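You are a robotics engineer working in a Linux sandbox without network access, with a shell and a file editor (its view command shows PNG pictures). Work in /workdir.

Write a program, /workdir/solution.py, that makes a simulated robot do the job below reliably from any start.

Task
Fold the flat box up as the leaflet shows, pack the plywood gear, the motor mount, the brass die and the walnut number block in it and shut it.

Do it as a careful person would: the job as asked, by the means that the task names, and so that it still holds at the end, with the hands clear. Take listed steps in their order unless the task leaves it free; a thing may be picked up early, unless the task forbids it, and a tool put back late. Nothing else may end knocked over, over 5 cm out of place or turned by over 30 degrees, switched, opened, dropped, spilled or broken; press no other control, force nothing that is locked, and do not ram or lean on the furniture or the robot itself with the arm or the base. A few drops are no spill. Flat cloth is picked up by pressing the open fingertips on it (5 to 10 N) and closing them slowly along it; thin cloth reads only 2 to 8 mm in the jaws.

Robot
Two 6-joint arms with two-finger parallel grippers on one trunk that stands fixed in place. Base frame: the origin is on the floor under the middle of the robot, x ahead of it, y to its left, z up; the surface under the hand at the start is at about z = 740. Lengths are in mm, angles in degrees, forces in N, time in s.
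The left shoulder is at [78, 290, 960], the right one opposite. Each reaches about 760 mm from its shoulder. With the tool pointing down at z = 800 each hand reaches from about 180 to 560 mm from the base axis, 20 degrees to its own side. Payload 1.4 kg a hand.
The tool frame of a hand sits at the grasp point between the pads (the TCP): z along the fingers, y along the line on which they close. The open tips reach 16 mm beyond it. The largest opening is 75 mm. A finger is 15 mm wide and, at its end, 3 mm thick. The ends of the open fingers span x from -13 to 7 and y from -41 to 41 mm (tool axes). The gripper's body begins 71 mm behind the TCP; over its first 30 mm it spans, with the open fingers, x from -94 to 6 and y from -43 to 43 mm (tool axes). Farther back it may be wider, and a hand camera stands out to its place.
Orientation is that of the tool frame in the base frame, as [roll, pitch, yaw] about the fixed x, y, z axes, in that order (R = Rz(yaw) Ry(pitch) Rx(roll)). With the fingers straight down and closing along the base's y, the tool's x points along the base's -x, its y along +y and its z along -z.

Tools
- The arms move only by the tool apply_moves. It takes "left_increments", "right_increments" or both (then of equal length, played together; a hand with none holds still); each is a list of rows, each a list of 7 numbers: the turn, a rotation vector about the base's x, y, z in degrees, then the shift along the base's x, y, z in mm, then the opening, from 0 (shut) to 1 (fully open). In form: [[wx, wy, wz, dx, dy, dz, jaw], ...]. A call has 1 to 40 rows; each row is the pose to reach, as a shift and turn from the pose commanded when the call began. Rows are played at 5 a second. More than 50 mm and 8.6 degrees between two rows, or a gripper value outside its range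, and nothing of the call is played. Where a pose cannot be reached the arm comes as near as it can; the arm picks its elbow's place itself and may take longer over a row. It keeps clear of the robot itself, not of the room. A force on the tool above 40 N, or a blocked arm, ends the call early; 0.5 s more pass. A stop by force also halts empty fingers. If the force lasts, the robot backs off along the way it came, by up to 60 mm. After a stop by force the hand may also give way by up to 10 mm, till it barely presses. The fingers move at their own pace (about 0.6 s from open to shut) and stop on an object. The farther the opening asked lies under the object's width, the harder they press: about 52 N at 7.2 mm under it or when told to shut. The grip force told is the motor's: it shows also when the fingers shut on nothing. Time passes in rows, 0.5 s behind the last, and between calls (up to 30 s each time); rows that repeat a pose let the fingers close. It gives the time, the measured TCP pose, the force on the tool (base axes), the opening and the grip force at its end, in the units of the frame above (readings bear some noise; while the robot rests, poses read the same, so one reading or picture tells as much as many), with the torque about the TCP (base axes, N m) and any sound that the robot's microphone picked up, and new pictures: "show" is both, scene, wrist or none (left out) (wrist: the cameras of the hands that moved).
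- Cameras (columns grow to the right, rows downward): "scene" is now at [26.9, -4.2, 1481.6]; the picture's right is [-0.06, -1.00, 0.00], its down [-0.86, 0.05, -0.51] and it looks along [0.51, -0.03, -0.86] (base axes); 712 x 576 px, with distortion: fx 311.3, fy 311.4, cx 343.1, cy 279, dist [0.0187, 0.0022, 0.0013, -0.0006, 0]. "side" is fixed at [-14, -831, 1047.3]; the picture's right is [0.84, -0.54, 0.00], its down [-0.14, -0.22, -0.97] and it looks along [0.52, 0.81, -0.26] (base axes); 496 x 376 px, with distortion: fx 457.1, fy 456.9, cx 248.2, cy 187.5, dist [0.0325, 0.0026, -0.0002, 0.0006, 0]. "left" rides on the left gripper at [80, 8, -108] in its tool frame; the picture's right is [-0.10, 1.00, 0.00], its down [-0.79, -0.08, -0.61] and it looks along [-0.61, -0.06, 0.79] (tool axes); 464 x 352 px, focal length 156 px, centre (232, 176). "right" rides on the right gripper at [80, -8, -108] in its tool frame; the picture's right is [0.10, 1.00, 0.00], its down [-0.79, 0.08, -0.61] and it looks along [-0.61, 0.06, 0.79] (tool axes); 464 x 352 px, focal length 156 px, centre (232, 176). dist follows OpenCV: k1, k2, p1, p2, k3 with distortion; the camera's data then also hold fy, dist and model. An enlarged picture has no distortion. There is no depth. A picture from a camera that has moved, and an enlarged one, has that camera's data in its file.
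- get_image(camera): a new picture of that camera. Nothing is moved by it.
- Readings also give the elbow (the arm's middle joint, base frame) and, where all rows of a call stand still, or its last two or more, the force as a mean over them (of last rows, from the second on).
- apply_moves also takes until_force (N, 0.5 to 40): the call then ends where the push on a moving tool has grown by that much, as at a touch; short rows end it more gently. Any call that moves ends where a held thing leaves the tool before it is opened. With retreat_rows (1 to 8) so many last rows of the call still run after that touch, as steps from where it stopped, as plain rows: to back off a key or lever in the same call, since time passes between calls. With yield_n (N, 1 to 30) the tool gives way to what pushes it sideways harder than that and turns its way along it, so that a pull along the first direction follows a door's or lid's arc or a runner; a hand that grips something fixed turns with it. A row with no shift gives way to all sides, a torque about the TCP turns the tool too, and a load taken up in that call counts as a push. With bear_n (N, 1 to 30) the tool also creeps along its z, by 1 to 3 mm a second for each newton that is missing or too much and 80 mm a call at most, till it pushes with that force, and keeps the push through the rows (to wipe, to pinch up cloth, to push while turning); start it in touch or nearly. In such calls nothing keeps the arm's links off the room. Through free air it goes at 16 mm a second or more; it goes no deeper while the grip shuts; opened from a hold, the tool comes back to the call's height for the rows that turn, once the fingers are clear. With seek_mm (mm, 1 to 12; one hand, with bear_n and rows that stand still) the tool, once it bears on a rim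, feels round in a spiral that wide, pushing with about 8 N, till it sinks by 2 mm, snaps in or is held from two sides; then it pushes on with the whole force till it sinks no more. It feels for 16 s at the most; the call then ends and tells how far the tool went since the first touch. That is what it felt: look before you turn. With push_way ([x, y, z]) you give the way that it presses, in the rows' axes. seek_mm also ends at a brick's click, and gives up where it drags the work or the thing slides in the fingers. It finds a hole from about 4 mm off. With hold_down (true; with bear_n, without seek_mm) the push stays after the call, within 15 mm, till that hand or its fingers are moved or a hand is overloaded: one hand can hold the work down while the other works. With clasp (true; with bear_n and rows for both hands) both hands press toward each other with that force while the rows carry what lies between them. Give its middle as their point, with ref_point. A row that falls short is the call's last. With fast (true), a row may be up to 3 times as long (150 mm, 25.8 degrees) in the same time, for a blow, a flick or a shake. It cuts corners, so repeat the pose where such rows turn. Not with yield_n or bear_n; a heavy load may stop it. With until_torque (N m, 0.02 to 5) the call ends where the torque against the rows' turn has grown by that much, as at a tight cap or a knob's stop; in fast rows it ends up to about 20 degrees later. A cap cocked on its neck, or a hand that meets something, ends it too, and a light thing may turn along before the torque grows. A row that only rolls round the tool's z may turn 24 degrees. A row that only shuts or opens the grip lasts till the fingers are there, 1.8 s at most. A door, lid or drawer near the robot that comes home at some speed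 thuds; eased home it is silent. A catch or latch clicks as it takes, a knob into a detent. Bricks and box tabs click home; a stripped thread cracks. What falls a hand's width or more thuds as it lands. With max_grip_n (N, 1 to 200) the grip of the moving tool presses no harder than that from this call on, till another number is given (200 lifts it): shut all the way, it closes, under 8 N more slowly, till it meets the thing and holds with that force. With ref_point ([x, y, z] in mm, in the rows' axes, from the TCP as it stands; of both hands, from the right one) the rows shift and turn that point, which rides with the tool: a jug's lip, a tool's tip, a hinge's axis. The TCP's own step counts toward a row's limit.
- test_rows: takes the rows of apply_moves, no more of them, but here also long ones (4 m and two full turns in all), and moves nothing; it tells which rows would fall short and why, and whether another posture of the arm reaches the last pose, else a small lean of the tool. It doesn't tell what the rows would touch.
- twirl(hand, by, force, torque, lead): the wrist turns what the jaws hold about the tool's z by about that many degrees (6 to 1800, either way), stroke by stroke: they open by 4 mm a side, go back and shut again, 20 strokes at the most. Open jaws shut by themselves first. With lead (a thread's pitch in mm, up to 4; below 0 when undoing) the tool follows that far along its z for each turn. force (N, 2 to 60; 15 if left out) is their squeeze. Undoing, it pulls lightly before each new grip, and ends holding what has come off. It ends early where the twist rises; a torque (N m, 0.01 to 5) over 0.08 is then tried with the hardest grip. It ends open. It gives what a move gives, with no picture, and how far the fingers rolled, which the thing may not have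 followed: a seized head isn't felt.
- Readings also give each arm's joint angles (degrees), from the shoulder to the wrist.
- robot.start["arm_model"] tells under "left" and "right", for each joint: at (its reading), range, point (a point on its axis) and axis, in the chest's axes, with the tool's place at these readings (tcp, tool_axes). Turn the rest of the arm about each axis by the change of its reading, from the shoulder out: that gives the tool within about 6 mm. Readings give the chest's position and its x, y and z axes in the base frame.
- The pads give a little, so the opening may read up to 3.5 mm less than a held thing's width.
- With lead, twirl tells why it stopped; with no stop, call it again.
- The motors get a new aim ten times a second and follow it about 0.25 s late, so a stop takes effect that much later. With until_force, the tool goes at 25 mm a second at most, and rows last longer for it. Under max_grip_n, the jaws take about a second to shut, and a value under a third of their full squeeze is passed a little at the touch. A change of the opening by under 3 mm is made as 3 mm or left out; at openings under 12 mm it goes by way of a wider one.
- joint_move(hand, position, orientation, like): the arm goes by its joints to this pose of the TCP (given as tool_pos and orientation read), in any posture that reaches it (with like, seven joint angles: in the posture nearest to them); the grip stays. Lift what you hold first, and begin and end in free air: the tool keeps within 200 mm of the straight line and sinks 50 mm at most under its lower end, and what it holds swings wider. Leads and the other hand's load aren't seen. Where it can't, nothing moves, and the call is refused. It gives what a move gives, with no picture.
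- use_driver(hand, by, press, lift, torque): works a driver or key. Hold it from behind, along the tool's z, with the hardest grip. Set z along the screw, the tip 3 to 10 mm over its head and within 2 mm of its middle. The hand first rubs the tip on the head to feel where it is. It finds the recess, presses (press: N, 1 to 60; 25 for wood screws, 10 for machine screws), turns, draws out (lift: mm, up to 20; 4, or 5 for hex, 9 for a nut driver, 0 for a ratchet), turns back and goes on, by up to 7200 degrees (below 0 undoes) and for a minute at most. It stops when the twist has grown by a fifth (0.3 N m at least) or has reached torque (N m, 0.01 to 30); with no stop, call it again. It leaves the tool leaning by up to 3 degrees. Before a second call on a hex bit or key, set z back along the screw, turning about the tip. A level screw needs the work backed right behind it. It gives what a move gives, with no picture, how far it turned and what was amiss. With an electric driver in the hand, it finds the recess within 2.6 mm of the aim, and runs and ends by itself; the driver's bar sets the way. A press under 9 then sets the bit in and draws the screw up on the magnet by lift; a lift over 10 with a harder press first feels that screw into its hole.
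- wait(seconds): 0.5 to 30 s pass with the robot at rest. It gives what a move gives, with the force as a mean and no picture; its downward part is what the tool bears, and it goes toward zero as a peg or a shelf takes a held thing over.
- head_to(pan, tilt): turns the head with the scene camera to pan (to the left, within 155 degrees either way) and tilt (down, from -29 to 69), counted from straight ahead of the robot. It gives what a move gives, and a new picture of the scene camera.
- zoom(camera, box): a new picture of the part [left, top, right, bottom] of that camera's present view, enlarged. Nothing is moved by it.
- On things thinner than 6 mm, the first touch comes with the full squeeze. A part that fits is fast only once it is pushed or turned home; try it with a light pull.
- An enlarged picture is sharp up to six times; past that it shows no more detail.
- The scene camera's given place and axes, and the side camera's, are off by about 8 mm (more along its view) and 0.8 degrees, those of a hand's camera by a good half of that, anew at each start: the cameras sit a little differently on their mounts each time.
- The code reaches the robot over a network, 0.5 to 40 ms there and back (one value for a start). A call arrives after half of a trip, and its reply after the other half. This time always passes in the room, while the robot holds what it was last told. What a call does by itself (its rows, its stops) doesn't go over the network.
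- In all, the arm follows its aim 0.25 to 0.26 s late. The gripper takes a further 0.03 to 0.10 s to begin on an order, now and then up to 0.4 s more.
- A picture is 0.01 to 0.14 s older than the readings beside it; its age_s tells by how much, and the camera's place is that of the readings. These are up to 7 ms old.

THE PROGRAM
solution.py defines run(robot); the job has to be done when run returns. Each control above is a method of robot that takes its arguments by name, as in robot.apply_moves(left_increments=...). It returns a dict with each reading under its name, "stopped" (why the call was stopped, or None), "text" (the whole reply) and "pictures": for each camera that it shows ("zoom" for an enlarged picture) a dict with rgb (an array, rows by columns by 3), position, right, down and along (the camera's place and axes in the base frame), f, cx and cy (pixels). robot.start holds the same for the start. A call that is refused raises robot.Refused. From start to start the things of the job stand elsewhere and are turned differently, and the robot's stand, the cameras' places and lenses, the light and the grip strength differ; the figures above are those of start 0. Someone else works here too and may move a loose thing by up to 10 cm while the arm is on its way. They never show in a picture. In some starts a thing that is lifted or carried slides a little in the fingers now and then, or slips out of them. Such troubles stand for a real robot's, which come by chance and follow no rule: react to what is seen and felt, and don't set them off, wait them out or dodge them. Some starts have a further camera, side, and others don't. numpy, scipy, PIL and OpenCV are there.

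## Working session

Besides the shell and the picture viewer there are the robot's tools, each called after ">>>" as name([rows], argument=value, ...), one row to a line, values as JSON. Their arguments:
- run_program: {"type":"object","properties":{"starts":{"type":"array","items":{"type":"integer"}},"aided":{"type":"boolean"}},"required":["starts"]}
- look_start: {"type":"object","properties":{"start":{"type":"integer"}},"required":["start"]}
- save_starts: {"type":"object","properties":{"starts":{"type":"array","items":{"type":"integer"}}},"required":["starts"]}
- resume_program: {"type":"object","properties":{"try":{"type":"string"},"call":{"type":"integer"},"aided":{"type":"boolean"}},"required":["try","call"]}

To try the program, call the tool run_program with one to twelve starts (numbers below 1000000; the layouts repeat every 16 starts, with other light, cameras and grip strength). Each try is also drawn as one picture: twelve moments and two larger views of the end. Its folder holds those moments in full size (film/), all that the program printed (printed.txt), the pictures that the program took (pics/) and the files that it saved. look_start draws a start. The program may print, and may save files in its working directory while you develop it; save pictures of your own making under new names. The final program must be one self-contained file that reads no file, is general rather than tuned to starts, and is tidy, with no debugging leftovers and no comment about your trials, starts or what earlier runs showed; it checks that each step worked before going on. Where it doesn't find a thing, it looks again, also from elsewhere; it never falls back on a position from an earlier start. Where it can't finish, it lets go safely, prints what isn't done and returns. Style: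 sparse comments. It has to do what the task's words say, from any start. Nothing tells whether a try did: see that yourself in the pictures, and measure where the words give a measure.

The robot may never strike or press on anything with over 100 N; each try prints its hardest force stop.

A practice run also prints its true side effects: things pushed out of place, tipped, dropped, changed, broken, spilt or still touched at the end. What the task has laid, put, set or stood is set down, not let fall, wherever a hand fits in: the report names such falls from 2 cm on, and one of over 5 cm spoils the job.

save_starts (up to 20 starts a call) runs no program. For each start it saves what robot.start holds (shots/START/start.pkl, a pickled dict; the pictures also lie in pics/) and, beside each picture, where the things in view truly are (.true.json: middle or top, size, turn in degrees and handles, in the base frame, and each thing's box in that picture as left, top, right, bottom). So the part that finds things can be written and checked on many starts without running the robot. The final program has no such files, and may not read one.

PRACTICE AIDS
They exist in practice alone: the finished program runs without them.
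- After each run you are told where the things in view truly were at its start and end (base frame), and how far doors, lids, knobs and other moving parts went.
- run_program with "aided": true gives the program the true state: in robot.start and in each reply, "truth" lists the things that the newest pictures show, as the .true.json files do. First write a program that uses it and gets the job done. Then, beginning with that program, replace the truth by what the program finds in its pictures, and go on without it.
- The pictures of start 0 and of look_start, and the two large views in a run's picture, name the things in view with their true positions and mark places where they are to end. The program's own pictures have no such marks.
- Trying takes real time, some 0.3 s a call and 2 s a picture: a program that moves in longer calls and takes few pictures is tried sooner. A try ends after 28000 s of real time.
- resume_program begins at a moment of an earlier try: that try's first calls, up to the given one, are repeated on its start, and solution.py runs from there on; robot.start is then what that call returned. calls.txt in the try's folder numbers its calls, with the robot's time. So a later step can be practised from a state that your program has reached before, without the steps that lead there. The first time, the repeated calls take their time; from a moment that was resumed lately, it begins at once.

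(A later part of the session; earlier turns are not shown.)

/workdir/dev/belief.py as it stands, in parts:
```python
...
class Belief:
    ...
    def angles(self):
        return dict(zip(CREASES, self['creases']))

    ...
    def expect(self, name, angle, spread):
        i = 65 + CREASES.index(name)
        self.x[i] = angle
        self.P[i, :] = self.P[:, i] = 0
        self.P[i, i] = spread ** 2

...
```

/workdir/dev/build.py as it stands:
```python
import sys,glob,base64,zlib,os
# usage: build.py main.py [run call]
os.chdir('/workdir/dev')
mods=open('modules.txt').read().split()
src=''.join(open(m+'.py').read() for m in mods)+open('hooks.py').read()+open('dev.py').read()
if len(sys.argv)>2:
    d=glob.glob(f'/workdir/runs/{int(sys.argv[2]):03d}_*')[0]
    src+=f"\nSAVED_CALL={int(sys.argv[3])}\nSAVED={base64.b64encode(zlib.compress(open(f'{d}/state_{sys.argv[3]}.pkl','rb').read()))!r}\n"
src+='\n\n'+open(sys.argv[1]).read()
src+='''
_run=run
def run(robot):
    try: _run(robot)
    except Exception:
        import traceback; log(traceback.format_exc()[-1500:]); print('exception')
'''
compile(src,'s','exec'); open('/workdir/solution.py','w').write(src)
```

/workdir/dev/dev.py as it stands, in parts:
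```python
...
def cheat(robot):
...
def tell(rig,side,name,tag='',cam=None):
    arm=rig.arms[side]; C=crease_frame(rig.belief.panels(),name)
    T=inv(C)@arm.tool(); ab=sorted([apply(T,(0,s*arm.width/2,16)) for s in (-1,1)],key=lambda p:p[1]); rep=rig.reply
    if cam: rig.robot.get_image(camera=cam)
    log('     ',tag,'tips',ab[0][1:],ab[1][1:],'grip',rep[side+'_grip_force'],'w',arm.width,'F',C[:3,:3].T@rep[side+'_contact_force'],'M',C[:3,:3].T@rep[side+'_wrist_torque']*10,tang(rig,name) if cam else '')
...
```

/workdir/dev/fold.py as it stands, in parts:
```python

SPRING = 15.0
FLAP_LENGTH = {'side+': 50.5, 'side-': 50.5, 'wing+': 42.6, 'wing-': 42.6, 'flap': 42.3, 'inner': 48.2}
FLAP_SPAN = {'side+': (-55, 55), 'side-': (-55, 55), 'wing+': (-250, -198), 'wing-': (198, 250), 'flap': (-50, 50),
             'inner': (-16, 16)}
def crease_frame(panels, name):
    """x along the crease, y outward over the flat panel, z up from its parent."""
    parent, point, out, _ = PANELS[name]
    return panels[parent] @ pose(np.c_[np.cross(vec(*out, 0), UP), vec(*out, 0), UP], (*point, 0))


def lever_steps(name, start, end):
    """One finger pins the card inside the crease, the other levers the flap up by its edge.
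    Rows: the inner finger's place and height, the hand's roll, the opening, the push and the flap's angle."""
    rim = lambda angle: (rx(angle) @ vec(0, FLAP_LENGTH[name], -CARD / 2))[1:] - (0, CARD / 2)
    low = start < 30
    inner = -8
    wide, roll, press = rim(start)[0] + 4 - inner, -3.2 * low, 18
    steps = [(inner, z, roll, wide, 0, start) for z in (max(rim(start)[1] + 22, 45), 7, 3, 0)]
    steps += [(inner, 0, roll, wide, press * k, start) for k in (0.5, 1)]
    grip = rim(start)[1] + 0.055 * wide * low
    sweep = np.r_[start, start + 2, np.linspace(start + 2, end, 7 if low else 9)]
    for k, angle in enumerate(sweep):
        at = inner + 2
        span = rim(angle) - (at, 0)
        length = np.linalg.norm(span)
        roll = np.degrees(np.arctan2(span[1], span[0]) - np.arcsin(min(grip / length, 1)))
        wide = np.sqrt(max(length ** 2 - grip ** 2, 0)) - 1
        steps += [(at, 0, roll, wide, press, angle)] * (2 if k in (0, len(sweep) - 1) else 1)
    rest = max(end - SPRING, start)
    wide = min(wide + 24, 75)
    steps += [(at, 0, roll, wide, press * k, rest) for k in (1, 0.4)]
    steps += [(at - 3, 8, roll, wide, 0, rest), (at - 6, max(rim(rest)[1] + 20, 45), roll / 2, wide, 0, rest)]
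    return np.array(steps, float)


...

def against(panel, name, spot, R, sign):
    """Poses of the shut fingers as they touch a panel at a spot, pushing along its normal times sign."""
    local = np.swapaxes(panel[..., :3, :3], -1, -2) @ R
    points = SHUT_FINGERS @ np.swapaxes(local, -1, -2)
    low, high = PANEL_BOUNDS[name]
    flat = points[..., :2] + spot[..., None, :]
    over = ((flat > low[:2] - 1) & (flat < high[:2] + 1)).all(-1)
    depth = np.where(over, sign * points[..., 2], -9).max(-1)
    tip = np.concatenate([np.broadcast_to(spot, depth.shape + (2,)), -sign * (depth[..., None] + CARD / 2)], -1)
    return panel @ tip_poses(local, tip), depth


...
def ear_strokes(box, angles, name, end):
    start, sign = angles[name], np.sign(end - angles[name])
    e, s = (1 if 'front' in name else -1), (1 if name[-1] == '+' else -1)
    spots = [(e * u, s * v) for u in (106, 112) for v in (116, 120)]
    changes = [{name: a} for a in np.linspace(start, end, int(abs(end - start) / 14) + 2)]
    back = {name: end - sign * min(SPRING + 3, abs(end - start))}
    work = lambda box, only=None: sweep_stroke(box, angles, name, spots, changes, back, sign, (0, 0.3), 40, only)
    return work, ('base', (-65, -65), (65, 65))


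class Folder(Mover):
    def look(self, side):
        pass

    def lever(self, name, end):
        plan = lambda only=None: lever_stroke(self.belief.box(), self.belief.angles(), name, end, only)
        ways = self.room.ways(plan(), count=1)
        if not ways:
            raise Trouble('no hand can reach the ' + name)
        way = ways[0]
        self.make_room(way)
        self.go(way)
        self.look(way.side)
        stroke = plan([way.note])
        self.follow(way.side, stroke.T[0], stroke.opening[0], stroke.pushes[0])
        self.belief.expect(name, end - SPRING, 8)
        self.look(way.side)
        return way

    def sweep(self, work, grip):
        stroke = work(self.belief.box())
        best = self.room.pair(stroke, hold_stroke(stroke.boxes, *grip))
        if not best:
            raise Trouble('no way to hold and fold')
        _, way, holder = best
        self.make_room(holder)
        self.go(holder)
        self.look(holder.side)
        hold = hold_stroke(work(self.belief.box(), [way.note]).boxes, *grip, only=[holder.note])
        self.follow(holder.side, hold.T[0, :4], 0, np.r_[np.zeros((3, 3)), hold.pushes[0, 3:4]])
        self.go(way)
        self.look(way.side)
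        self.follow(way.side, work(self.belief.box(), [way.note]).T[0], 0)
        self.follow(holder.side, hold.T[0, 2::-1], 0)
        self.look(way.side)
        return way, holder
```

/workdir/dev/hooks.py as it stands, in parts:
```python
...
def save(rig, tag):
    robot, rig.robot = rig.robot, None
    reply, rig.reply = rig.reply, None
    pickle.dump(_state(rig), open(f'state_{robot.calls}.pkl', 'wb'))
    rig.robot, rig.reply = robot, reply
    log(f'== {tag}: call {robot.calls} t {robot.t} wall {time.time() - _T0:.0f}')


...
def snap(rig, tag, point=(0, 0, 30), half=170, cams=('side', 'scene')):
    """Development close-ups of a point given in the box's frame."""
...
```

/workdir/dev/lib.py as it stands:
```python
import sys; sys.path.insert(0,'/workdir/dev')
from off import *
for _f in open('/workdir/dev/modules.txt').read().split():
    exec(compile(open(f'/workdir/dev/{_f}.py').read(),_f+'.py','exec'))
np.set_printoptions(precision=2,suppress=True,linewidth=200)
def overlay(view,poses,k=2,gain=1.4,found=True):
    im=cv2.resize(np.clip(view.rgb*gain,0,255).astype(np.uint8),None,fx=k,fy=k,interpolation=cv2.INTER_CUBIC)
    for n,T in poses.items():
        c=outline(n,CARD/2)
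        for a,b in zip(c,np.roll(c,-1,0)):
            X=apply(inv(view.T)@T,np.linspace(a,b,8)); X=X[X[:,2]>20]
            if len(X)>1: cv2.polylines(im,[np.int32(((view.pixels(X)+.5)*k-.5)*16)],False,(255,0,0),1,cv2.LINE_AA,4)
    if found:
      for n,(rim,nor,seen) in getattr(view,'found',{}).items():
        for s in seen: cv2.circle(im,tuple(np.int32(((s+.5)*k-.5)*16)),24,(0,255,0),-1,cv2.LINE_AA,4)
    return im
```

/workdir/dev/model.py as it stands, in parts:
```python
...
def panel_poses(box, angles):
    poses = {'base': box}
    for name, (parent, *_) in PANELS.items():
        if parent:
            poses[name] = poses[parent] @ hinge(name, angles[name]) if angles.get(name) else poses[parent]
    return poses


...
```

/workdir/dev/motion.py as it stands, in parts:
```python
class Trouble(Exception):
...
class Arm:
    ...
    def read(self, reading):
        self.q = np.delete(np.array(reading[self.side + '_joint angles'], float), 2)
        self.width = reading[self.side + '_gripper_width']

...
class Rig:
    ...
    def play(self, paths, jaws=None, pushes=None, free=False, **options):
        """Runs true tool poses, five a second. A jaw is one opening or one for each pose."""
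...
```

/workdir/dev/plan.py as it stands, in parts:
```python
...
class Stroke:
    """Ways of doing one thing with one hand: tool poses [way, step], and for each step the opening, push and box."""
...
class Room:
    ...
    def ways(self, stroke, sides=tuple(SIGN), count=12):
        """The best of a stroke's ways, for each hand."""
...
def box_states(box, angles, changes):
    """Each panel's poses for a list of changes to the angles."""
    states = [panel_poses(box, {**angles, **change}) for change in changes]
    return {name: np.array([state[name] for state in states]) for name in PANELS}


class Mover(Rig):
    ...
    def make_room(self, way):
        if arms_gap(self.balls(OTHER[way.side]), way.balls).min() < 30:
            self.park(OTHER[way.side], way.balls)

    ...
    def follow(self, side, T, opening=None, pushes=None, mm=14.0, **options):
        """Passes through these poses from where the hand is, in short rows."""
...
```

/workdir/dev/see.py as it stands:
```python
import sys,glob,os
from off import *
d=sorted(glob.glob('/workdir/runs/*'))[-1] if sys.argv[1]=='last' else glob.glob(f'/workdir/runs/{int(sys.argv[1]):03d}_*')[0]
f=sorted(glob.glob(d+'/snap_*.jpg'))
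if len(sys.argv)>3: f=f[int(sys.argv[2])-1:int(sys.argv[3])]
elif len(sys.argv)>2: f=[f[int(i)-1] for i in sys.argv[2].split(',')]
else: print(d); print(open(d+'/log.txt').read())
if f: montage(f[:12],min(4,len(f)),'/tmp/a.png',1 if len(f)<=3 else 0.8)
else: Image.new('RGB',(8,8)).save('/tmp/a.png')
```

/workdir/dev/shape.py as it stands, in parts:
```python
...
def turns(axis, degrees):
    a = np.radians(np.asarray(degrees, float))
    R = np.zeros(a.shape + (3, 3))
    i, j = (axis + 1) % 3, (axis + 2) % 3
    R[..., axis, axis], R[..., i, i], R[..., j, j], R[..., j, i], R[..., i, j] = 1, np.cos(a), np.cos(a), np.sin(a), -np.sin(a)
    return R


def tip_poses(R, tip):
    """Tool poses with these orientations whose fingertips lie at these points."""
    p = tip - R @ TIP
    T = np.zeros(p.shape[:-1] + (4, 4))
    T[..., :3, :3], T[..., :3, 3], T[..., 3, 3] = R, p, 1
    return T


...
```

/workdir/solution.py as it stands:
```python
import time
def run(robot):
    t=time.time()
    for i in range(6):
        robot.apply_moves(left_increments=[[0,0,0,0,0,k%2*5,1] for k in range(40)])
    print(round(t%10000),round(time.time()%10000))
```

```bash
cd /workdir/dev; python3 - <<'EOF'
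s=open('fold.py').read()
a=s.index("def lever_steps"); b=s.index("def against")
s=s[:a]+'''def sprung(angle):
    """Where a crease comes to rest after being bent that far."""
    return max(0.55 * (angle - 9), 0)


def rim(name, angle):
    return (rx(angle) @ vec(0, FLAP_LENGTH[name], -CARD / 2))[1:] - (0, CARD / 2)


def landing(pin, wide, roll, press, angle, high):
    return ([(pin, z, roll, wide, 0, angle) for z in (max(high + 20, 42), 7, 3, 0)]
            + [(pin, 0, roll, wide, press * k, angle) for k in (0.5, 1)])


def prise_steps(name, start, most):
    """One finger pins the card at the crease, the other grips the flap's edge, and the hand rolls it up.
    Rows: the inner finger's place and height, the hand's roll, the opening, the push and the flap's angle."""
    length = FLAP_LENGTH[name]
    steps = landing(-8, length + 12, -3.2, 18, start, rim(name, start)[1])
    wide = rim(name, start)[0] + 3
    for roll in np.r_[-3.4, -3.4, -1.5, -1.5, np.linspace(2, most, int(most / 6.5) + 1), [most] * 4]:
        steps.append((-4, 0, roll, wide, 18, start + 1.06 * (roll + 3.4)))
    rest = sprung(steps[-1][-1])
    steps += [(-4, 0, most, wide + 14, 14, rest), (-4, 0, most - 6, wide + 20, 6, rest), (-7, 8, most - 12, wide + 20, 0, rest),
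              (-8, 26, most / 2, wide + 20, 0, rest), (-8, rim(name, rest)[1] + 26, most / 3, wide + 20, 0, rest)]
    return np.array(steps, float)


def bend_steps(name, start, most):
    """The jaws close on a raised flap and bend it inward as far as it goes. Rows as above."""
    edge = rim(name, start)
    pin = max(-22, edge[0] + 6 - 75)
    steps = landing(pin, edge[0] + 6 - pin, -3, 16, start, edge[1])
    turn = max(start, min(start + 24, 50))
    grip = edge[1] + 0.05 * (edge[0] - pin)
    for angle in np.r_[start, np.linspace(start + 4, turn + 4, 4), np.linspace(turn + 12, 90 + most, 8)]:
        span = rim(name, angle) - (pin + 2, 0)
        if angle < turn + 5:
            rolled = roll = np.degrees(np.arctan2(span[1], span[0]) - np.arcsin(grip / np.linalg.norm(span)))
        else:
            roll = np.interp(angle, (turn + 4, 90 + most), (rolled, most))
        wide = (rx(-roll) @ vec(0, *span))[1] - 2
        steps.append((pin + 2, 0, roll, wide, 16, angle))
    steps += [(-12, 0, most, 9, 8, angle), (-3.5, 0, most, 0, 5, angle), (-3.5, 0, most, 0, 5, angle)]
    steps += [(-3.5, 0, most * 0.7, 22, 8, 95), (-3.5, 0, most * 0.3, 32, 6, 76), (-7, 8, 0, 38, 0, 76), (-8, 68, 0, 38, 0, 76)]
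    return np.array(steps, float)


def fork_stroke(box, angles, name, steps, only=None):
    inner, z, roll, opening, press, angle = steps.T
    notes = only or [(along, flip, pitch) for along in np.linspace(*FLAP_SPAN[name], 5) for flip in (0, 180)
                     for pitch in (-24, -12, 0, 12, 24)]
    along, flip, pitch = np.array(notes, float).T[..., None]
    R = turns(0, roll) @ turns(1, pitch) @ turns(2, flip) @ DOWN
    zero = np.zeros(R.shape[:2])
    pin = np.stack([along + zero, inner + zero, CARD / 2 + z + 2.5 * np.maximum(np.sin(np.radians(roll)), 0) + zero], -1)
    middle = np.stack([zero, opening / 2 + zero, 5.5 * np.abs(np.sin(np.radians(pitch))) + zero], -1)
    T = crease_frame(panel_poses(box, angles), name) @ tip_poses(R, pin + (turns(0, roll) @ middle[..., None])[..., 0])
    touched = (name, PANELS[name][0], 'front') if name == 'inner' else (name, PANELS[name][0])
    return Stroke(T, opening, box_states(box, angles, [{name: a} for a in angle]), -np.outer(press, UP), touched,
                  np.abs(pitch[:, 0]) / 3 + np.abs(along[:, 0] - np.mean(FLAP_SPAN[name])) / 40, notes)


'''+s[b:]
a=s.index("    def lever(self"); b=s.index("    def sweep(self")
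s=s[:a]+'''    def reach_flap(self, name, *choices):
        """Brings a hand over a flap. Gives its side and the first of these lists of steps that it can do."""
        for steps in choices:
            plan = lambda only=None: fork_stroke(self.belief.box(), self.belief.angles(), name, steps, only)
            for way in self.room.ways(plan(), count=1):
                self.make_room(way)
                self.go(way)
                self.look(way.side)
                stroke = plan([way.note])
                return way.side, steps, stroke.T[0], stroke.opening[0], stroke.pushes[0]
        raise Trouble('no hand can reach the ' + name)

    def prise(self, name):
        start = self.belief[name]
        side, steps, T, opening, pushes = self.reach_flap(name, *[prise_steps(name, start, most) for most in (46, 38, 30)])
        self.follow(side, T[:6], opening[:6], pushes[:6], max_grip_n=200)
        self.play({side: T[6:-5]}, {side: (opening[6] - 14) / 75}, {side: pushes[6:-5]}, max_grip_n=16)
        held = self.arms[side].width > opening[6] - 11 and self.reply[side + '_grip_force'] > 3
        tell(self, side, name, 'prised %s' % held, side)
        self.follow(side, T[-5:], opening[-5:], pushes[-5:], max_grip_n=200)
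        self.belief.expect(name, steps[-1, -1] if held else start + 3, 4)
        return held

    def bend(self, name, hold=6):
        side, steps, T, opening, pushes = self.reach_flap(name, bend_steps(name, self.belief[name], 34))
        self.follow(side, T[:-4], opening[:-4], pushes[:-4])
        tell(self, side, name, 'bent', side)
        self.robot.wait(seconds=hold)
        self.follow(side, T[-4:], opening[-4:], pushes[-4:])
        self.belief.expect(name, 74, 4)
        return side

'''+s[b:]
s=s.replace("SPRING + 3, abs","50, abs").replace("SPRING = 15.0\n","")
open('fold.py','w').write(s)
EOF
cat > e7.py <<'EOF'
def run(robot):
    rig=cheat(robot)
    side=rig.bend('side-',3); rig.look(side)
    side=rig.bend('side-',10); rig.look(side)
    for i in range(4):
        held=rig.prise('side+'); rig.look(side)
        if held: break
    side=rig.bend('side+',10); rig.look(side)
    snap(rig,'sides',cams=(side,'side'))
    save(rig,'sides')
EOF
python3 build.py e7.py 25 117; python3 -c "
from lib import *
print(bend_steps('side+',23,34).round(1)[5:])"
```

```text
[[-22.    0.   -3.   75.   16.   23. ]
 [-20.    0.   -3.   64.   16.   23. ]
 [-20.    0.   -0.2  63.5  16.   27. ]
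 [-20.    0.    5.4  62.3  16.   35. ]
 [-20.    0.   10.9  60.9  16.   43. ]
 [-20.    0.   16.4  59.1  16.   51. ]
 [-20.    0.   18.4  55.7  16.   59. ]
 [-20.    0.   20.6  51.2  16.   68.3]
 [-20.    0.   22.8  46.2  16.   77.6]
 [-20.    0.   25.1  40.6  16.   86.9]
 [-20.    0.   27.3  34.6  16.   96.1]
 [-20.    0.   29.5  28.3  16.  105.4]
 [-20.    0.   31.8  21.8  16.  114.7]
 [-20.    0.   34.   15.2  16.  124. ]
 [-12.    0.   34.    9.    8.  124. ]
 [ -3.5   0.   34.    0.    5.  124. ]
 [ -3.5   0.   34.    0.    5.  124. ]
 [ -3.5   0.   23.8  22.    8.   95. ]
 [ -3.5   0.   10.2  32.    6.   76. ]
 [ -7.    8.    0.   38.    0.   76. ]
 [ -8.   68.    0.   38.    0.   76. ]]
```

>>> resume_program(try="025_start14", call=117, aided=true)

```text
start 14: the program ran to its end; ended at 180 s after 21 calls; force stops 0; side effects: none; picture: runs/029_start14/film.png
truly, at the start (base frame, mm): flat box middle [325.0, -154.0, 741.0], turned 123.0 degrees; plywood gear middle [702.0, 155.0, 749.0], turned 101.0 degrees; flat box inside top [324.0, -155.0, 743.0], turned 123.0 degrees; motor mount middle [558.0, -33.0, 748.0], turned 109.0 degrees; brass die middle [504.0, 60.0, 748.0], turned 18.0 degrees; walnut number block middle [713.0, -9.0, 749.0], turned 27.0 degrees; flat box right side middle [264.0, -60.0, 741.0], turned to -0.0 degrees (shut 90.0, open 0.0); flat box back wall middle [236.0, -213.0, 741.0], turned to -0.0 degrees (shut 90.0, open 0.0); flat box front wall middle [415.0, -96.0, 741.0], turned to -0.0 degrees (shut 90.0, open 0.0); flat box right back ear middle [175.0, -119.0, 741.0], turned to 0.0 degrees (shut 90.0, open 0.0); flat box right front ear middle [354.0, -2.0, 741.0], turned to -0.0 degrees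 (shut 90.0, open 0.0); flat box left side middle [387.0, -248.0, 741.0], turned to 0.0 degrees (shut 90.0, open 0.0); flat box wall top middle [439.0, -80.0, 741.0], turned to -0.0 degrees (shut 90.0, open 0.0); flat box inner wall middle [463.0, -64.0, 741.0], turned to -0.0 degrees (shut 90.0, open 0.0); flat box left back ear middle [297.0, -306.0, 741.0], turned to 0.0 degrees (shut 90.0, open 0.0); flat box left front ear middle [477.0, -189.0, 741.0], turned to -0.0 degrees (shut 90.0, open 0.0)
truly, at the end (base frame, mm): flat box middle [298.0, -133.0, 742.0], turned 129.0 degrees; plywood gear middle [702.0, 155.0, 749.0], turned 101.0 degrees; flat box inside top [296.0, -134.0, 743.0], turned 129.0 degrees; motor mount middle [558.0, -33.0, 748.0], turned 109.0 degrees; brass die middle [504.0, 60.0, 748.0], turned 18.0 degrees; walnut number block middle [713.0, -9.0, 749.0], turned 27.0 degrees; flat box right side middle [228.0, -47.0, 751.0], turned to 21.2 degrees (shut 90.0, open 0.0); flat box right front ear middle [311.0, 21.0, 751.0], turned to 0.6 degrees (shut 90.0, open 0.0); flat box front wall middle [381.0, -65.0, 742.0], turned to 0.4 degrees (shut 90.0, open 0.0); flat box right back ear middle [145.0, -115.0, 751.0], turned to 0.3 degrees (shut 90.0, open 0.0); flat box wall top middle [403.0, -46.0, 742.0], turned to -0.0 degrees (shut 90.0, open 0.0); flat box inner wall middle [425.0, -28.0, 742.0], turned to -0.0 degrees (shut 90.0, open 0.0); flat box back wall middle [215.0, -200.0, 742.0], turned to 0.0 degrees (shut 90.0, open 0.0); flat box left side middle [357.0, -205.0, 766.0], turned to 73.3 degrees (shut 90.0, open 0.0); flat box left front ear middle [440.0, -137.0, 766.0], turned to 0.0 degrees (shut 90.0, open 0.0);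 flat box left back ear middle [274.0, -273.0, 766.0], turned to 0.1 degrees (shut 90.0, open 0.0)
truly, parts that move: flat box right side turns from 90 (shut) to 0 (open) degrees: -0 at the start, -0 to 50.2 on the way, 21.2 at the end; flat box back wall turns from 90 (shut) to 0 (open) degrees: -0 at the start, -0 to 0.3 on the way, 0 at the end; flat box front wall turns from 90 (shut) to 0 (open) degrees: -0 at the start, -0 to 0.8 on the way, 0.4 at the end; flat box right back ear turns from 90 (shut) to 0 (open) degrees: 0 at the start, 0 to 0.3 on the way, 0.3 at the end; flat box right front ear turns from 90 (shut) to 0 (open) degrees: -0 at the start, -0 to 0.6 on the way, 0.6 at the end; flat box left side turns from 90 (shut) to 0 (open) degrees: 0 at the start, 0 to 124.4 on the way, 73.3 at the end; flat box wall top turns from 90 (shut) to 0 (open) degrees: -0 at the start, -0 to -0 on the way, -0 at the end; flat box inner wall turns from 90 (shut) to 0 (open) degrees: -0 at the start, -0 to -0 on the way, -0 at the end
exception
```

```bash
cd /workdir/dev; python3 see.py last | cut -c1-140
```

```text
/workdir/runs/029_start14
   look 137.3 box [318.0, -145.0, 741.0] 34.0 tilt 0 side-=23.3 front=0.4
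      bent tips [-2.8 30.7] [ 7.8 39.3] grip 54.3 w 13.6 F [-0.4 -8.3 25.6] M [-6.5  2.9 -1.7] 75.4
   look 149.2 box [302.0, -131.0, 742.0] 37.0 tilt 0 side-=26.2 back_ear-=0.1 front=0.8 wing-=1.4
   look 150.6 box [302.0, -131.0, 742.0] 37.0 tilt 0 side-=26.2 back_ear-=0.1 front=0.8 wing-=1.4
      bent tips [-6.6  3.1] [-5.   4.2] grip 55.6 w 2.0 F [-1.9 -3.7  9. ] M [-1.2 -1.8 -1.3] 124.2
   look 169.4 box [297.0, -132.0, 741.0] 39.0 tilt 0 side-=73.3 back_ear-=0.1 front=0.4 back=0.1 side+=0.1 wing-=1.3 lid=-0.1
   look 172.0 box [297.0, -132.0, 741.0] 39.0 tilt 0 side+=0.1 front_ear+=0.6 back_ear+=0.3 front=0.4 back=0.1 side-=73.3 back_ear-=0.1
      prised True tips [-0.3  2.1] [32.  35.7] grip 13.1 w 46.6 F [ 0.   3.6 16.6] M [-3.   0.5 -1.6] 50.2
   look 180.2 box [298.0, -133.0, 742.0] 39.0 tilt 0 side+=21.2 front_ear+=0.6 front=0.4 back_ear+=0.3 side-=73.3 back_ear-=0.1
Traceback (most recent call last):
  File "solution.py", line 1296, in run
    try: _run(robot)
         ~~~~^^^^^^^
  File "solution.py", line 1290, in run
    side=rig.bend('side+',10); rig.look(side)
  File "solution.py", line 1098, in bend
    side, steps, T, opening, pushes = self.reach_flap(name, bend_steps(name, self.belief[name], 34))
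                                      ~~~~~~~~~~~~~~~^^^^^^^^^^^^^^^^^^^^^^^^^^^^^^^^^^^^^^^^^^^^^^^
  File "solution.py", line 1084, in reach_flap
    raise Trouble('no hand can reach the ' + name)
<run_path>.Trouble: no hand can reach the side+
```

```bash
cd /workdir/dev; wc -l *.py; cat modules.txt; cat kin.py shape.py
```

```text
  111 belief.py
   17 build.py
   19 cal1.py
   23 cal2.py
   37 dev.py
   25 e1.py
   26 e2.py
   32 e3.py
   19 e4.py
   29 e5.py
   50 e6.py
   10 e7.py
   40 ex.py
  193 fold.py
   43 h0.py
  118 hooks.py
   13 k1.py
   99 kin.py
   16 lib.py
   76 model.py
  146 motion.py
   33 off.py
   12 olib.py
  186 plan.py
    9 see.py
  118 shape.py
   17 showlog.py
   17 t1.py
    6 t2.py
   19 top.py
  193 vision.py
 1752 total
kin shape model vision belief motion plan fold
import time
import numpy as np
import cv2
from scipy.spatial.transform import Rotation
from scipy.optimize import least_squares
from scipy import ndimage

SIGN = {'left': -1.0, 'right': 1.0}
Q_LOW = np.array([-148.0, -88.0, 2.0, -88.0, 2.0, -118.0])
Q_HIGH = np.array([173.0, 118.0, 175.0, 88.0, 178.0, 118.0])
UPPER, FORE, FORE_BEND, WRIST = 264.0, 252.24, 13.76, 74.0
TCP_IN_WRIST = np.array([44.0, 0.0, 166.3])
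UP = np.array([0.0, 0.0, 1.0])


def vec(*a):
    return np.array(a, float)


def unit(v):
    v = np.asarray(v, float)
    return v / np.linalg.norm(v)


def rx(a):
    c, s = np.cos(np.radians(a)), np.sin(np.radians(a))
    return np.array([[1, 0, 0], [0, c, -s], [0, s, c]])


def ry(a):
    c, s = np.cos(np.radians(a)), np.sin(np.radians(a))
    return np.array([[c, 0, s], [0, 1, 0], [-s, 0, c]])


def rz(a):
    c, s = np.cos(np.radians(a)), np.sin(np.radians(a))
    return np.array([[c, -s, 0], [s, c, 0], [0, 0, 1]])


def rot(v):
    return cv2.Rodrigues(np.radians(np.asarray(v, float)))[0]


def rotvec(R):
    return np.degrees(Rotation.from_matrix(R).as_rotvec())


def pose(R=np.eye(3), p=(0, 0, 0)):
    T = np.eye(4)
    T[:3, :3] = R
    T[:3, 3] = p
    return T


def inv(T):
    return pose(T[:3, :3].T, -T[:3, :3].T @ T[:3, 3])


def apply(T, p):
    return np.asarray(p, float) @ T[:3, :3].T + T[:3, 3]


def arm_root(side):
    return vec(60.0, -300.0 * SIGN[side], 960.0)


def chain(side, q):
    """Shoulder, elbow, wrist pitch joint, wrist centre and the tool's pose."""
    s = SIGN[side]
    Z = rz(s * q[0])
    shoulder = arm_root(side) + 20 * Z[:, 0]
    elbow = shoulder + UPPER * (Z @ ry(q[1]))[:, 2]
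    pitch = elbow + FORE * (Z @ ry(q[1] + q[2] - FORE_BEND))[:, 2]
    A = Z @ ry(q[1] + q[2] + q[3])
    wrist = pitch + WRIST * A[:, 2]
    R = A @ rx(s * (q[4] - 90)) @ rz(s * q[5])
    return shoulder, elbow, pitch, wrist, pose(R, wrist + R @ TCP_IN_WRIST)


def fk(side, q):
    return chain(side, q)[4]


def ik(side, T):
    """Joint angles, and how far the nearest joint is from its end (below 0: out of reach)."""
    s = SIGN[side]
    w = T[:3, 3] - T[:3, :3] @ TCP_IN_WRIST - arm_root(side)
    phi = np.degrees(np.arctan2(w[1], w[0]))
    M = rz(-phi) @ T[:3, :3]
    a = np.arctan2(M[0, 2], M[2, 2]) % (2 * np.pi)
    c = -np.degrees(np.arcsin(np.clip(M[1, 2], -1, 1)))
    d = np.degrees(np.arctan2(M[1, 0], M[1, 1]))
    r, h = np.hypot(w[0], w[1]) - 20 - WRIST * np.sin(a), w[2] - WRIST * np.cos(a)
    span = np.hypot(r, h)
    bend = np.arccos(np.clip((span ** 2 - UPPER ** 2 - FORE ** 2) / (2 * UPPER * FORE), -1, 1))
    q2 = np.degrees(np.arctan2(r, h) - np.arctan2(FORE * np.sin(bend), UPPER + FORE * np.cos(bend)))
    q3 = np.degrees(bend) + FORE_BEND
    q = vec(s * phi, q2, q3, np.degrees(a) - q2 - q3, 90 + s * c, s * d)
    return q, min((q - Q_LOW).min(), (Q_HIGH - q).min(), UPPER + FORE - span)


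TRUNK = vec(-80, -430, 790), vec(160, 430, 850)
TIP = vec(0, 0, 16)
DOWN = ry(180)
STIFFNESS = vec(1.15, 1.3, 1.25, 0.25, 0.22, 0.18)
# Balls (x, y, z, radius) in the tool's frame; a finger's y counts from its pad.
FINGER_BALLS = np.array([
    (3.5, 1, 13.5, 2.5), (-3, 1, 13.5, 2.5), (2, 2, 3, 4), (-13, 2, 1, 4), (1, 3, -12, 5), (-14, 3, -12, 5),
    (-28, 3, -13, 5), (-1, 6, -28, 8), (-22, 6, -28, 8), (-44, 5, -28, 7), (-3, 12, -49, 12), (-28, 12, -49, 12),
    (-52, 10, -47, 11), (-72, 8, -47, 9), (-90, 8, -51, 8)], float)
BODY_BALLS = np.array([(x, y, -76, 16) for x in (-6, -44, -82) for y in (-32, 0, 32)]
                      + [(-44, 0, z, 33) for z in (-105, -135, -165)]
                      + [(x, 0, -121, 10) for x in (5, 25, 45, 65)] + [(88, 0, -118, 23)], float)
RADII = np.r_[FINGER_BALLS[:, 3], FINGER_BALLS[:, 3], BODY_BALLS[:, 3], 35, 35, 40, 45, 40, 38, 38, 38, 52, 40, 40]
IS_FINGER = np.arange(len(RADII)) < 2 * len(FINGER_BALLS)
IS_TIP = IS_FINGER & (RADII < 4.5)
HAND_BALLS = 2 * len(FINGER_BALLS) + len(BODY_BALLS)
SHUT_FINGERS = np.array([(x, s * np.interp(d, (0, 28, 72), (2.7, 5, 23) if x > 0 else (2.7, 5, 14)), -d)
                         for d in np.arange(0, 56, 2.0) for x in (6, -5 - d) for s in (-1, 1)])


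def turns(axis, degrees):
    a = np.radians(np.asarray(degrees, float))
    R = np.zeros(a.shape + (3, 3))
    i, j = (axis + 1) % 3, (axis + 2) % 3
    R[..., axis, axis], R[..., i, i], R[..., j, j], R[..., j, i], R[..., i, j] = 1, np.cos(a), np.cos(a), np.sin(a), -np.sin(a)
    return R


def tip_poses(R, tip):
    """Tool poses with these orientations whose fingertips lie at these points."""
    p = tip - R @ TIP
    T = np.zeros(p.shape[:-1] + (4, 4))
    T[..., :3, :3], T[..., :3, 3], T[..., 3, 3] = R, p, 1
    return T


def lifted(T, d):
    T = np.array(T)
    T[..., :3, 3] += d
    return T


def many_ik(side, T):
    """Like ik, for an array of poses."""
    s, R = SIGN[side], T[..., :3, :3]
    w = T[..., :3, 3] - R @ TCP_IN_WRIST - arm_root(side)
    phi = np.degrees(np.arctan2(w[..., 1], w[..., 0]))
    M = turns(2, -phi) @ R
    a = np.arctan2(M[..., 0, 2], M[..., 2, 2]) % (2 * np.pi)
    c = -np.degrees(np.arcsin(np.clip(M[..., 1, 2], -1, 1)))
    d = np.degrees(np.arctan2(M[..., 1, 0], M[..., 1, 1]))
    r, h = np.hypot(w[..., 0], w[..., 1]) - 20 - WRIST * np.sin(a), w[..., 2] - WRIST * np.cos(a)
    bend = np.arccos(np.clip((r * r + h * h - UPPER ** 2 - FORE ** 2) / (2 * UPPER * FORE), -1, 1))
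    q2 = np.degrees(np.arctan2(r, h) - np.arctan2(FORE * np.sin(bend), UPPER + FORE * np.cos(bend)))
    q3 = np.degrees(bend) + FORE_BEND
    return np.stack([s * phi, q2, q3, np.degrees(a) - q2 - q3, 90 + s * c, s * d], -1)


def joint_room(q):
    """Degrees to the nearest end of a joint's range, or to a stretched elbow."""
    return np.minimum(np.minimum(q - Q_LOW, Q_HIGH - q).min(-1), (q[..., 2] - 30) / 2)


def links(side, q):
    """Each joint's place and the axes of the link behind it, for an array of joint angles."""
    s = SIGN[side]
    Z = turns(2, s * q[..., 0])
    shoulder = arm_root(side) + 20 * Z[..., 0]
    elbow = shoulder + UPPER * (Z @ turns(1, q[..., 1]))[..., 2]
    F = Z @ turns(1, q[..., 1] + q[..., 2])
    pitch = elbow + 245 * F[..., 2] - 60 * F[..., 0]
    A = Z @ turns(1, q[..., 1] + q[..., 2] + q[..., 3])
    R = A @ turns(0, s * (q[..., 4] - 90)) @ turns(2, s * q[..., 5])
    return shoulder, elbow, pitch, pitch + WRIST * A[..., 2], F, A, R


def deflection(side, q, force):
    """How far the soft joints have to be overdriven for this force at the fingertips."""
    shoulder, elbow, pitch, wrist, _, A, R = links(side, q)
    tip, s = wrist + R @ (TCP_IN_WRIST + TIP), SIGN[side]
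    joints = [(arm_root(side), s * UP), (shoulder, A[..., 1]), (elbow, A[..., 1]), (pitch, A[..., 1]),
              (wrist, s * A[..., 0]), (wrist, s * R[..., 2])]
    return np.stack([(np.cross(tip - p, force) * axis).sum(-1) for p, axis in joints], -1) / 1000 / STIFFNESS


def arm_balls(side, q, opening):
    """Centres of the balls that stand for an arm."""
    shoulder, elbow, pitch, wrist, F, A, R = links(side, q)
    finger = FINGER_BALLS[:, :3]
    local = np.r_[finger, finger * (1, -1, 1), BODY_BALLS[:, :3]] + TCP_IN_WRIST
    local[-1, 1] = -8 * SIGN[side]
    spread = np.outer(np.r_[np.ones(len(finger)), -np.ones(len(finger)), np.zeros(len(BODY_BALLS))], (0, 0.5, 0))
    hand = wrist[..., None, :] + (local + np.asarray(opening, float)[..., None, None] * spread) @ np.swapaxes(R, -1, -2)
    rest = [wrist - 48 * A[..., 0], wrist - 70 * A[..., 0], (wrist + pitch) / 2 - 30 * A[..., 0]]
    rest += [pitch - k * F[..., 2] for k in (0, 45, 90, 135, 180)]
    rest += [elbow - 25 * F[..., 0], 0.7 * elbow + 0.3 * shoulder, 0.4 * elbow + 0.6 * shoulder]
    return np.concatenate([hand, np.stack(rest, -2)], -2)


def block_gap(points, low, high):
    d = np.maximum(low - points, points - high)
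    out = np.maximum(d, 0)
    return np.sqrt(np.einsum('...i,...i', out, out)) + np.minimum(np.maximum(np.maximum(d[..., 0], d[..., 1]), d[..., 2]), 0)


def seen_from(T, points):
    return (points - T[..., None, :3, 3]) @ T[..., :3, :3]


def trunk_gap(balls):
    return (block_gap(balls, *TRUNK) - RADII).min(-1)


def arms_gap(a, b):
    square = (a * a).sum(-1)[..., :, None] + (b * b).sum(-1)[..., None, :] - 2 * a @ np.swapaxes(b, -1, -2)
    return (np.sqrt(np.maximum(square, 0)) - RADII - RADII[:, None]).min((-1, -2))
```

```bash
cd /workdir/dev; cat model.py motion.py
```

```text
TABLE_Z = 740.0
CARD = 2.8
FLOOR_Z = TABLE_Z + CARD / 2


def mirrored(half):
    return half + [(u, -v) for u, v in half[::-1]]


def make_panels():
    """name: (parent, point on the crease, outward direction, outline), on the flat blank."""
    panels = {
        'base': (None, None, None, mirrored([(81.5, 86.5), (-81.5, 86.5)])),
        'front': ('base', (81.5, 0), (1, 0), mirrored([(132.5, 87.7), (88, 87.7), (81.5, 86.5)])),
        'top': ('front', (132.5, 0), (1, 0), mirrored([(139.5, 83.4), (132.5, 83.4)])),
        'inner': ('top', (139.5, 0), (1, 0), mirrored(
            [(187.7, 30), (190.8, 32), (190.8, 63), (187.7, 65), (187.7, 80.5), (139.5, 83.2)])),
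        'back': ('base', (-81.5, 0), (-1, 0), mirrored([(-81.5, 86.3), (-132.7, 86.3)])),
        'lid': ('back', (-132.7, 0), (-1, 0), mirrored([(-132.7, 82.5), (-285.7, 82.5)])),
        'flap': ('lid', (-285.7, 0), (-1, 0), mirrored([(-285.7, 77), (-328, 65.7)])),
    }
    ear = [(78.5, 89.6), (137, 89.6), (137, 125.3), (117, 135.2), (78.5, 135.2)]
    wing = [(-139, 82.4), (-140.5, 90), (-146, 100), (-157, 109.5), (-171, 118.3), (-185.3, 125),
            (-261.7, 125), (-278.5, 82.4)]
    for s, tag in ((1, '+'), (-1, '-')):
        panels['side' + tag] = ('base', (0, 86.5 * s), (0, s), [
            (78.5, 86.5 * s), (78.5, 137 * s), (-78.5, 137 * s), (-78.5, 86.5 * s)])
        for e, name in ((1, 'front_ear'), (-1, 'back_ear')):
            panels[name + tag] = ('side' + tag, (78.5 * e, 0), (e, 0), [(u * e, v * s) for u, v in ear])
        panels['wing' + tag] = ('lid', (0, 82.4 * s), (0, s), [(u, v * s) for u, v in wing])
    return panels


PANELS = make_panels()


def hinge(name, angle):
    _, point, out, _ = PANELS[name]
    p = vec(*point, 0)
    R = rot(np.cross(vec(*out, 0), UP) * angle)
    return pose(R, p - R @ p)


def panel_poses(box, angles):
    poses = {'base': box}
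    for name, (parent, *_) in PANELS.items():
        if parent:
            poses[name] = poses[parent] @ hinge(name, angles[name]) if angles.get(name) else poses[parent]
    return poses


def box_pose(x, y, heading):
    return pose(rz(heading), (x, y, FLOOR_Z))


def outline(name, z=0.0):
    flat = np.array(PANELS[name][3], float)
    return np.c_[flat, np.full(len(flat), z)]


def outline_samples(step=6.0):
    """Points along every panel's rim, with the rim's direction."""
    samples = {}
    for name in PANELS:
        corners, points, along = outline(name), [], []
        for a, b in zip(corners, np.roll(corners, -1, 0)):
            n = int(np.linalg.norm(b - a) / step)
            points += [a + (b - a) * (i + 0.5) / n for i in range(n)]
            along += [unit(b - a)] * n
        samples[name] = np.array(points), np.array(along)
    return samples


RIMS = outline_samples()


class Trouble(Exception):
    pass


def blend(A, B, t):
    return pose(rot(rotvec(B[:3, :3] @ A[:3, :3].T) * t) @ A[:3, :3], A[:3, 3] * (1 - t) + B[:3, 3] * t)


def strides(A, B, mm, degrees):
    return max(np.linalg.norm(B[:3, 3] - A[:3, 3]) / mm, np.linalg.norm(rotvec(B[:3, :3] @ A[:3, :3].T)) / degrees)


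def line(A, B, mm=30.0, degrees=6.0):
    n = max(1, int(np.ceil(strides(A, B, mm, degrees))))
    return [blend(A, B, (i + 1) / n) for i in range(n)]


class Arm:
    """Keeps the commanded pose and learns how far each joint trails it through friction."""

    def __init__(self, side, belief, reading):
        self.side, self.belief = side, belief
        self.read(reading)
        self.command = pose(Rotation.from_euler('xyz', reading[side + '_orientation'], degrees=True).as_matrix(),
                            reading[side + '_tool_pos'])
        self.aim, self.way, self.jaw, self.push = self.q.copy(), np.zeros(6), 1.0, np.zeros(3)
        self.weights = np.array([np.diag([2.0, 60.0, 4.0])] * 6)
        self.sums = np.array([W @ (band, slope, 0) for W, band, slope in
                              zip(self.weights, (0.3, 1.3, 1.1, 1.1, 0.8, 0.7), (0, 0.12, 0.2, 0, 0, 0))])

    def read(self, reading):
        self.q = np.delete(np.array(reading[self.side + '_joint angles'], float), 2)
        self.width = reading[self.side + '_gripper_width']

    def lag(self):
        return self.q - ik(self.side, self.command)[0]

    def features(self, q, way):
        return np.c_[-way, -way * joint_loads(self.side, q), np.ones(6)]

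    def expected_lag(self, q, way):
        return (self.features(q, way) * np.linalg.solve(self.weights, self.sums[..., None])[..., 0]).sum(1)

    def learn(self, moved):
        for j, (f, lag) in enumerate(zip(self.features(self.q, self.way), self.lag())):
            if moved[j]:
                self.weights[j] += 4 * np.outer(f, f)
                self.sums[j] += 4 * f * lag

    def tool(self):
        return true_tool(self.side, self.belief[self.side], self.q, self.lag())

    def aimed(self):
        return true_tool(self.side, self.belief[self.side], self.aim, -self.way)

    def joints(self, T, way=np.zeros(6)):
        q = ik(self.side, T)[0]
        for _ in range(3):
            q = ik(self.side, T @ inv(true_tool(self.side, self.belief[self.side], q, -way)) @ fk(self.side, q))[0]
        return q

    def commands(self, path, pushes):
        """For each true pose, what to command so that the tips get there despite friction, and push as asked."""
        commands, self.run = [], np.zeros(6)
        for T, push in zip(path, pushes):
            change = self.joints(T, self.way) - self.aim
            way = np.where(np.abs(change) > 0.08, np.sign(change), self.way)
            self.run = np.where(way == self.way, self.run, 0) + np.abs(change)
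            self.way, self.aim, self.push = way, self.joints(T, way), push
            q = self.aim - self.expected_lag(self.aim, way) + deflection(self.side, self.aim, push)
            q = np.clip(q, Q_LOW + 1.5, Q_HIGH - 1.5)
            q[2] = max(q[2], FORE_BEND + 3)
            commands.append(fk(self.side, q))
        return commands


class Rig:
    """The robot, with poses given and told as they truly are."""

    def __init__(self, robot):
        self.robot = robot
        self.white = {name: white_point(robot.start['pictures'][name], grey_pixels(name, robot.start['pictures'][name]))
                      for name in ('scene', 'left', 'right')}
        self.belief = Belief(np.zeros(3))
        self.arms = {side: Arm(side, self.belief, robot.start) for side in SIGN}
        self.reply = robot.start

    def view(self, name, picture):
        view = View(picture, self.white[name])
        view.name = name
        if name in SIGN:
            view.q, view.lag = self.arms[name].q, self.arms[name].lag()
        view.T = self.belief.camera(view, self.belief[name])
        return view

    def picture(self, name):
        return self.view(name, self.robot.get_image(camera=name)['pictures'][name])

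    def zoomed(self, name, box):
        return self.view(name, self.robot.zoom(camera=name, box=[int(b) for b in box])['pictures']['zoom'])

    def play(self, paths, jaws=None, pushes=None, free=False, **options):
        """Runs true tool poses, five a second. A jaw is one opening or one for each pose."""
        count = max(len(path) for path in paths.values())
        padded = lambda items: list(items) + [items[-1]] * (count - len(items))
        steps = {}
        for side, path in paths.items():
            arm = self.arms[side]
            openings = padded(np.atleast_1d((jaws or {}).get(side, arm.jaw)))
            forces = padded(np.atleast_2d((pushes or {}).get(side, np.zeros(3))))
            steps[side] = [(arm.command, arm.jaw)] + list(zip(arm.commands(padded(path), forces), openings))
        rows = {side: [] for side in paths}
        for i in range(count):
            n = max(1, int(np.ceil(max(strides(s[i][0], s[i + 1][0], 48, 8.3) for s in steps.values()))))
            for side, s in steps.items():
                rows[side] += [(blend(s[i][0], s[i + 1][0], (k + 1) / n), s[i + 1][1]) for k in range(n)]
        while rows:
            self.send({side: r[:40] for side, r in rows.items()}, options)
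            rows = {side: r[40:] for side, r in rows.items() if r[40:]}
        if free:
            for side in paths:
                self.arms[side].learn(self.arms[side].run > 2.5)

    def send(self, rows, options):
        arguments = {}
        for side, items in rows.items():
            arm = self.arms[side]
            R, p = arm.command[:3, :3], arm.command[:3, 3]
            arguments[side + '_increments'] = [np.r_[rotvec(T[:3, :3] @ R.T), T[:3, 3] - p, jaw].tolist() for T, jaw in items]
        self.reply = self.robot.apply_moves(**arguments, **options)
        for side, items in rows.items():
            self.arms[side].command, self.arms[side].jaw = items[-1]
        for arm in self.arms.values():
            arm.read(self.reply)
        if self.reply['stopped'] or 'out of reach' in self.reply['text']:
            raise Trouble('a move was cut short: %s' % self.reply['stopped'])

    def settle(self, side, T, tolerance=1.0, tries=2):
        arm = self.arms[side]
        for _ in range(tries):
            if strides(arm.tool(), T, tolerance, 2.0) < 1:
                break
            arm.aim = arm.q.copy()
            self.play({side: [T, T]})
```

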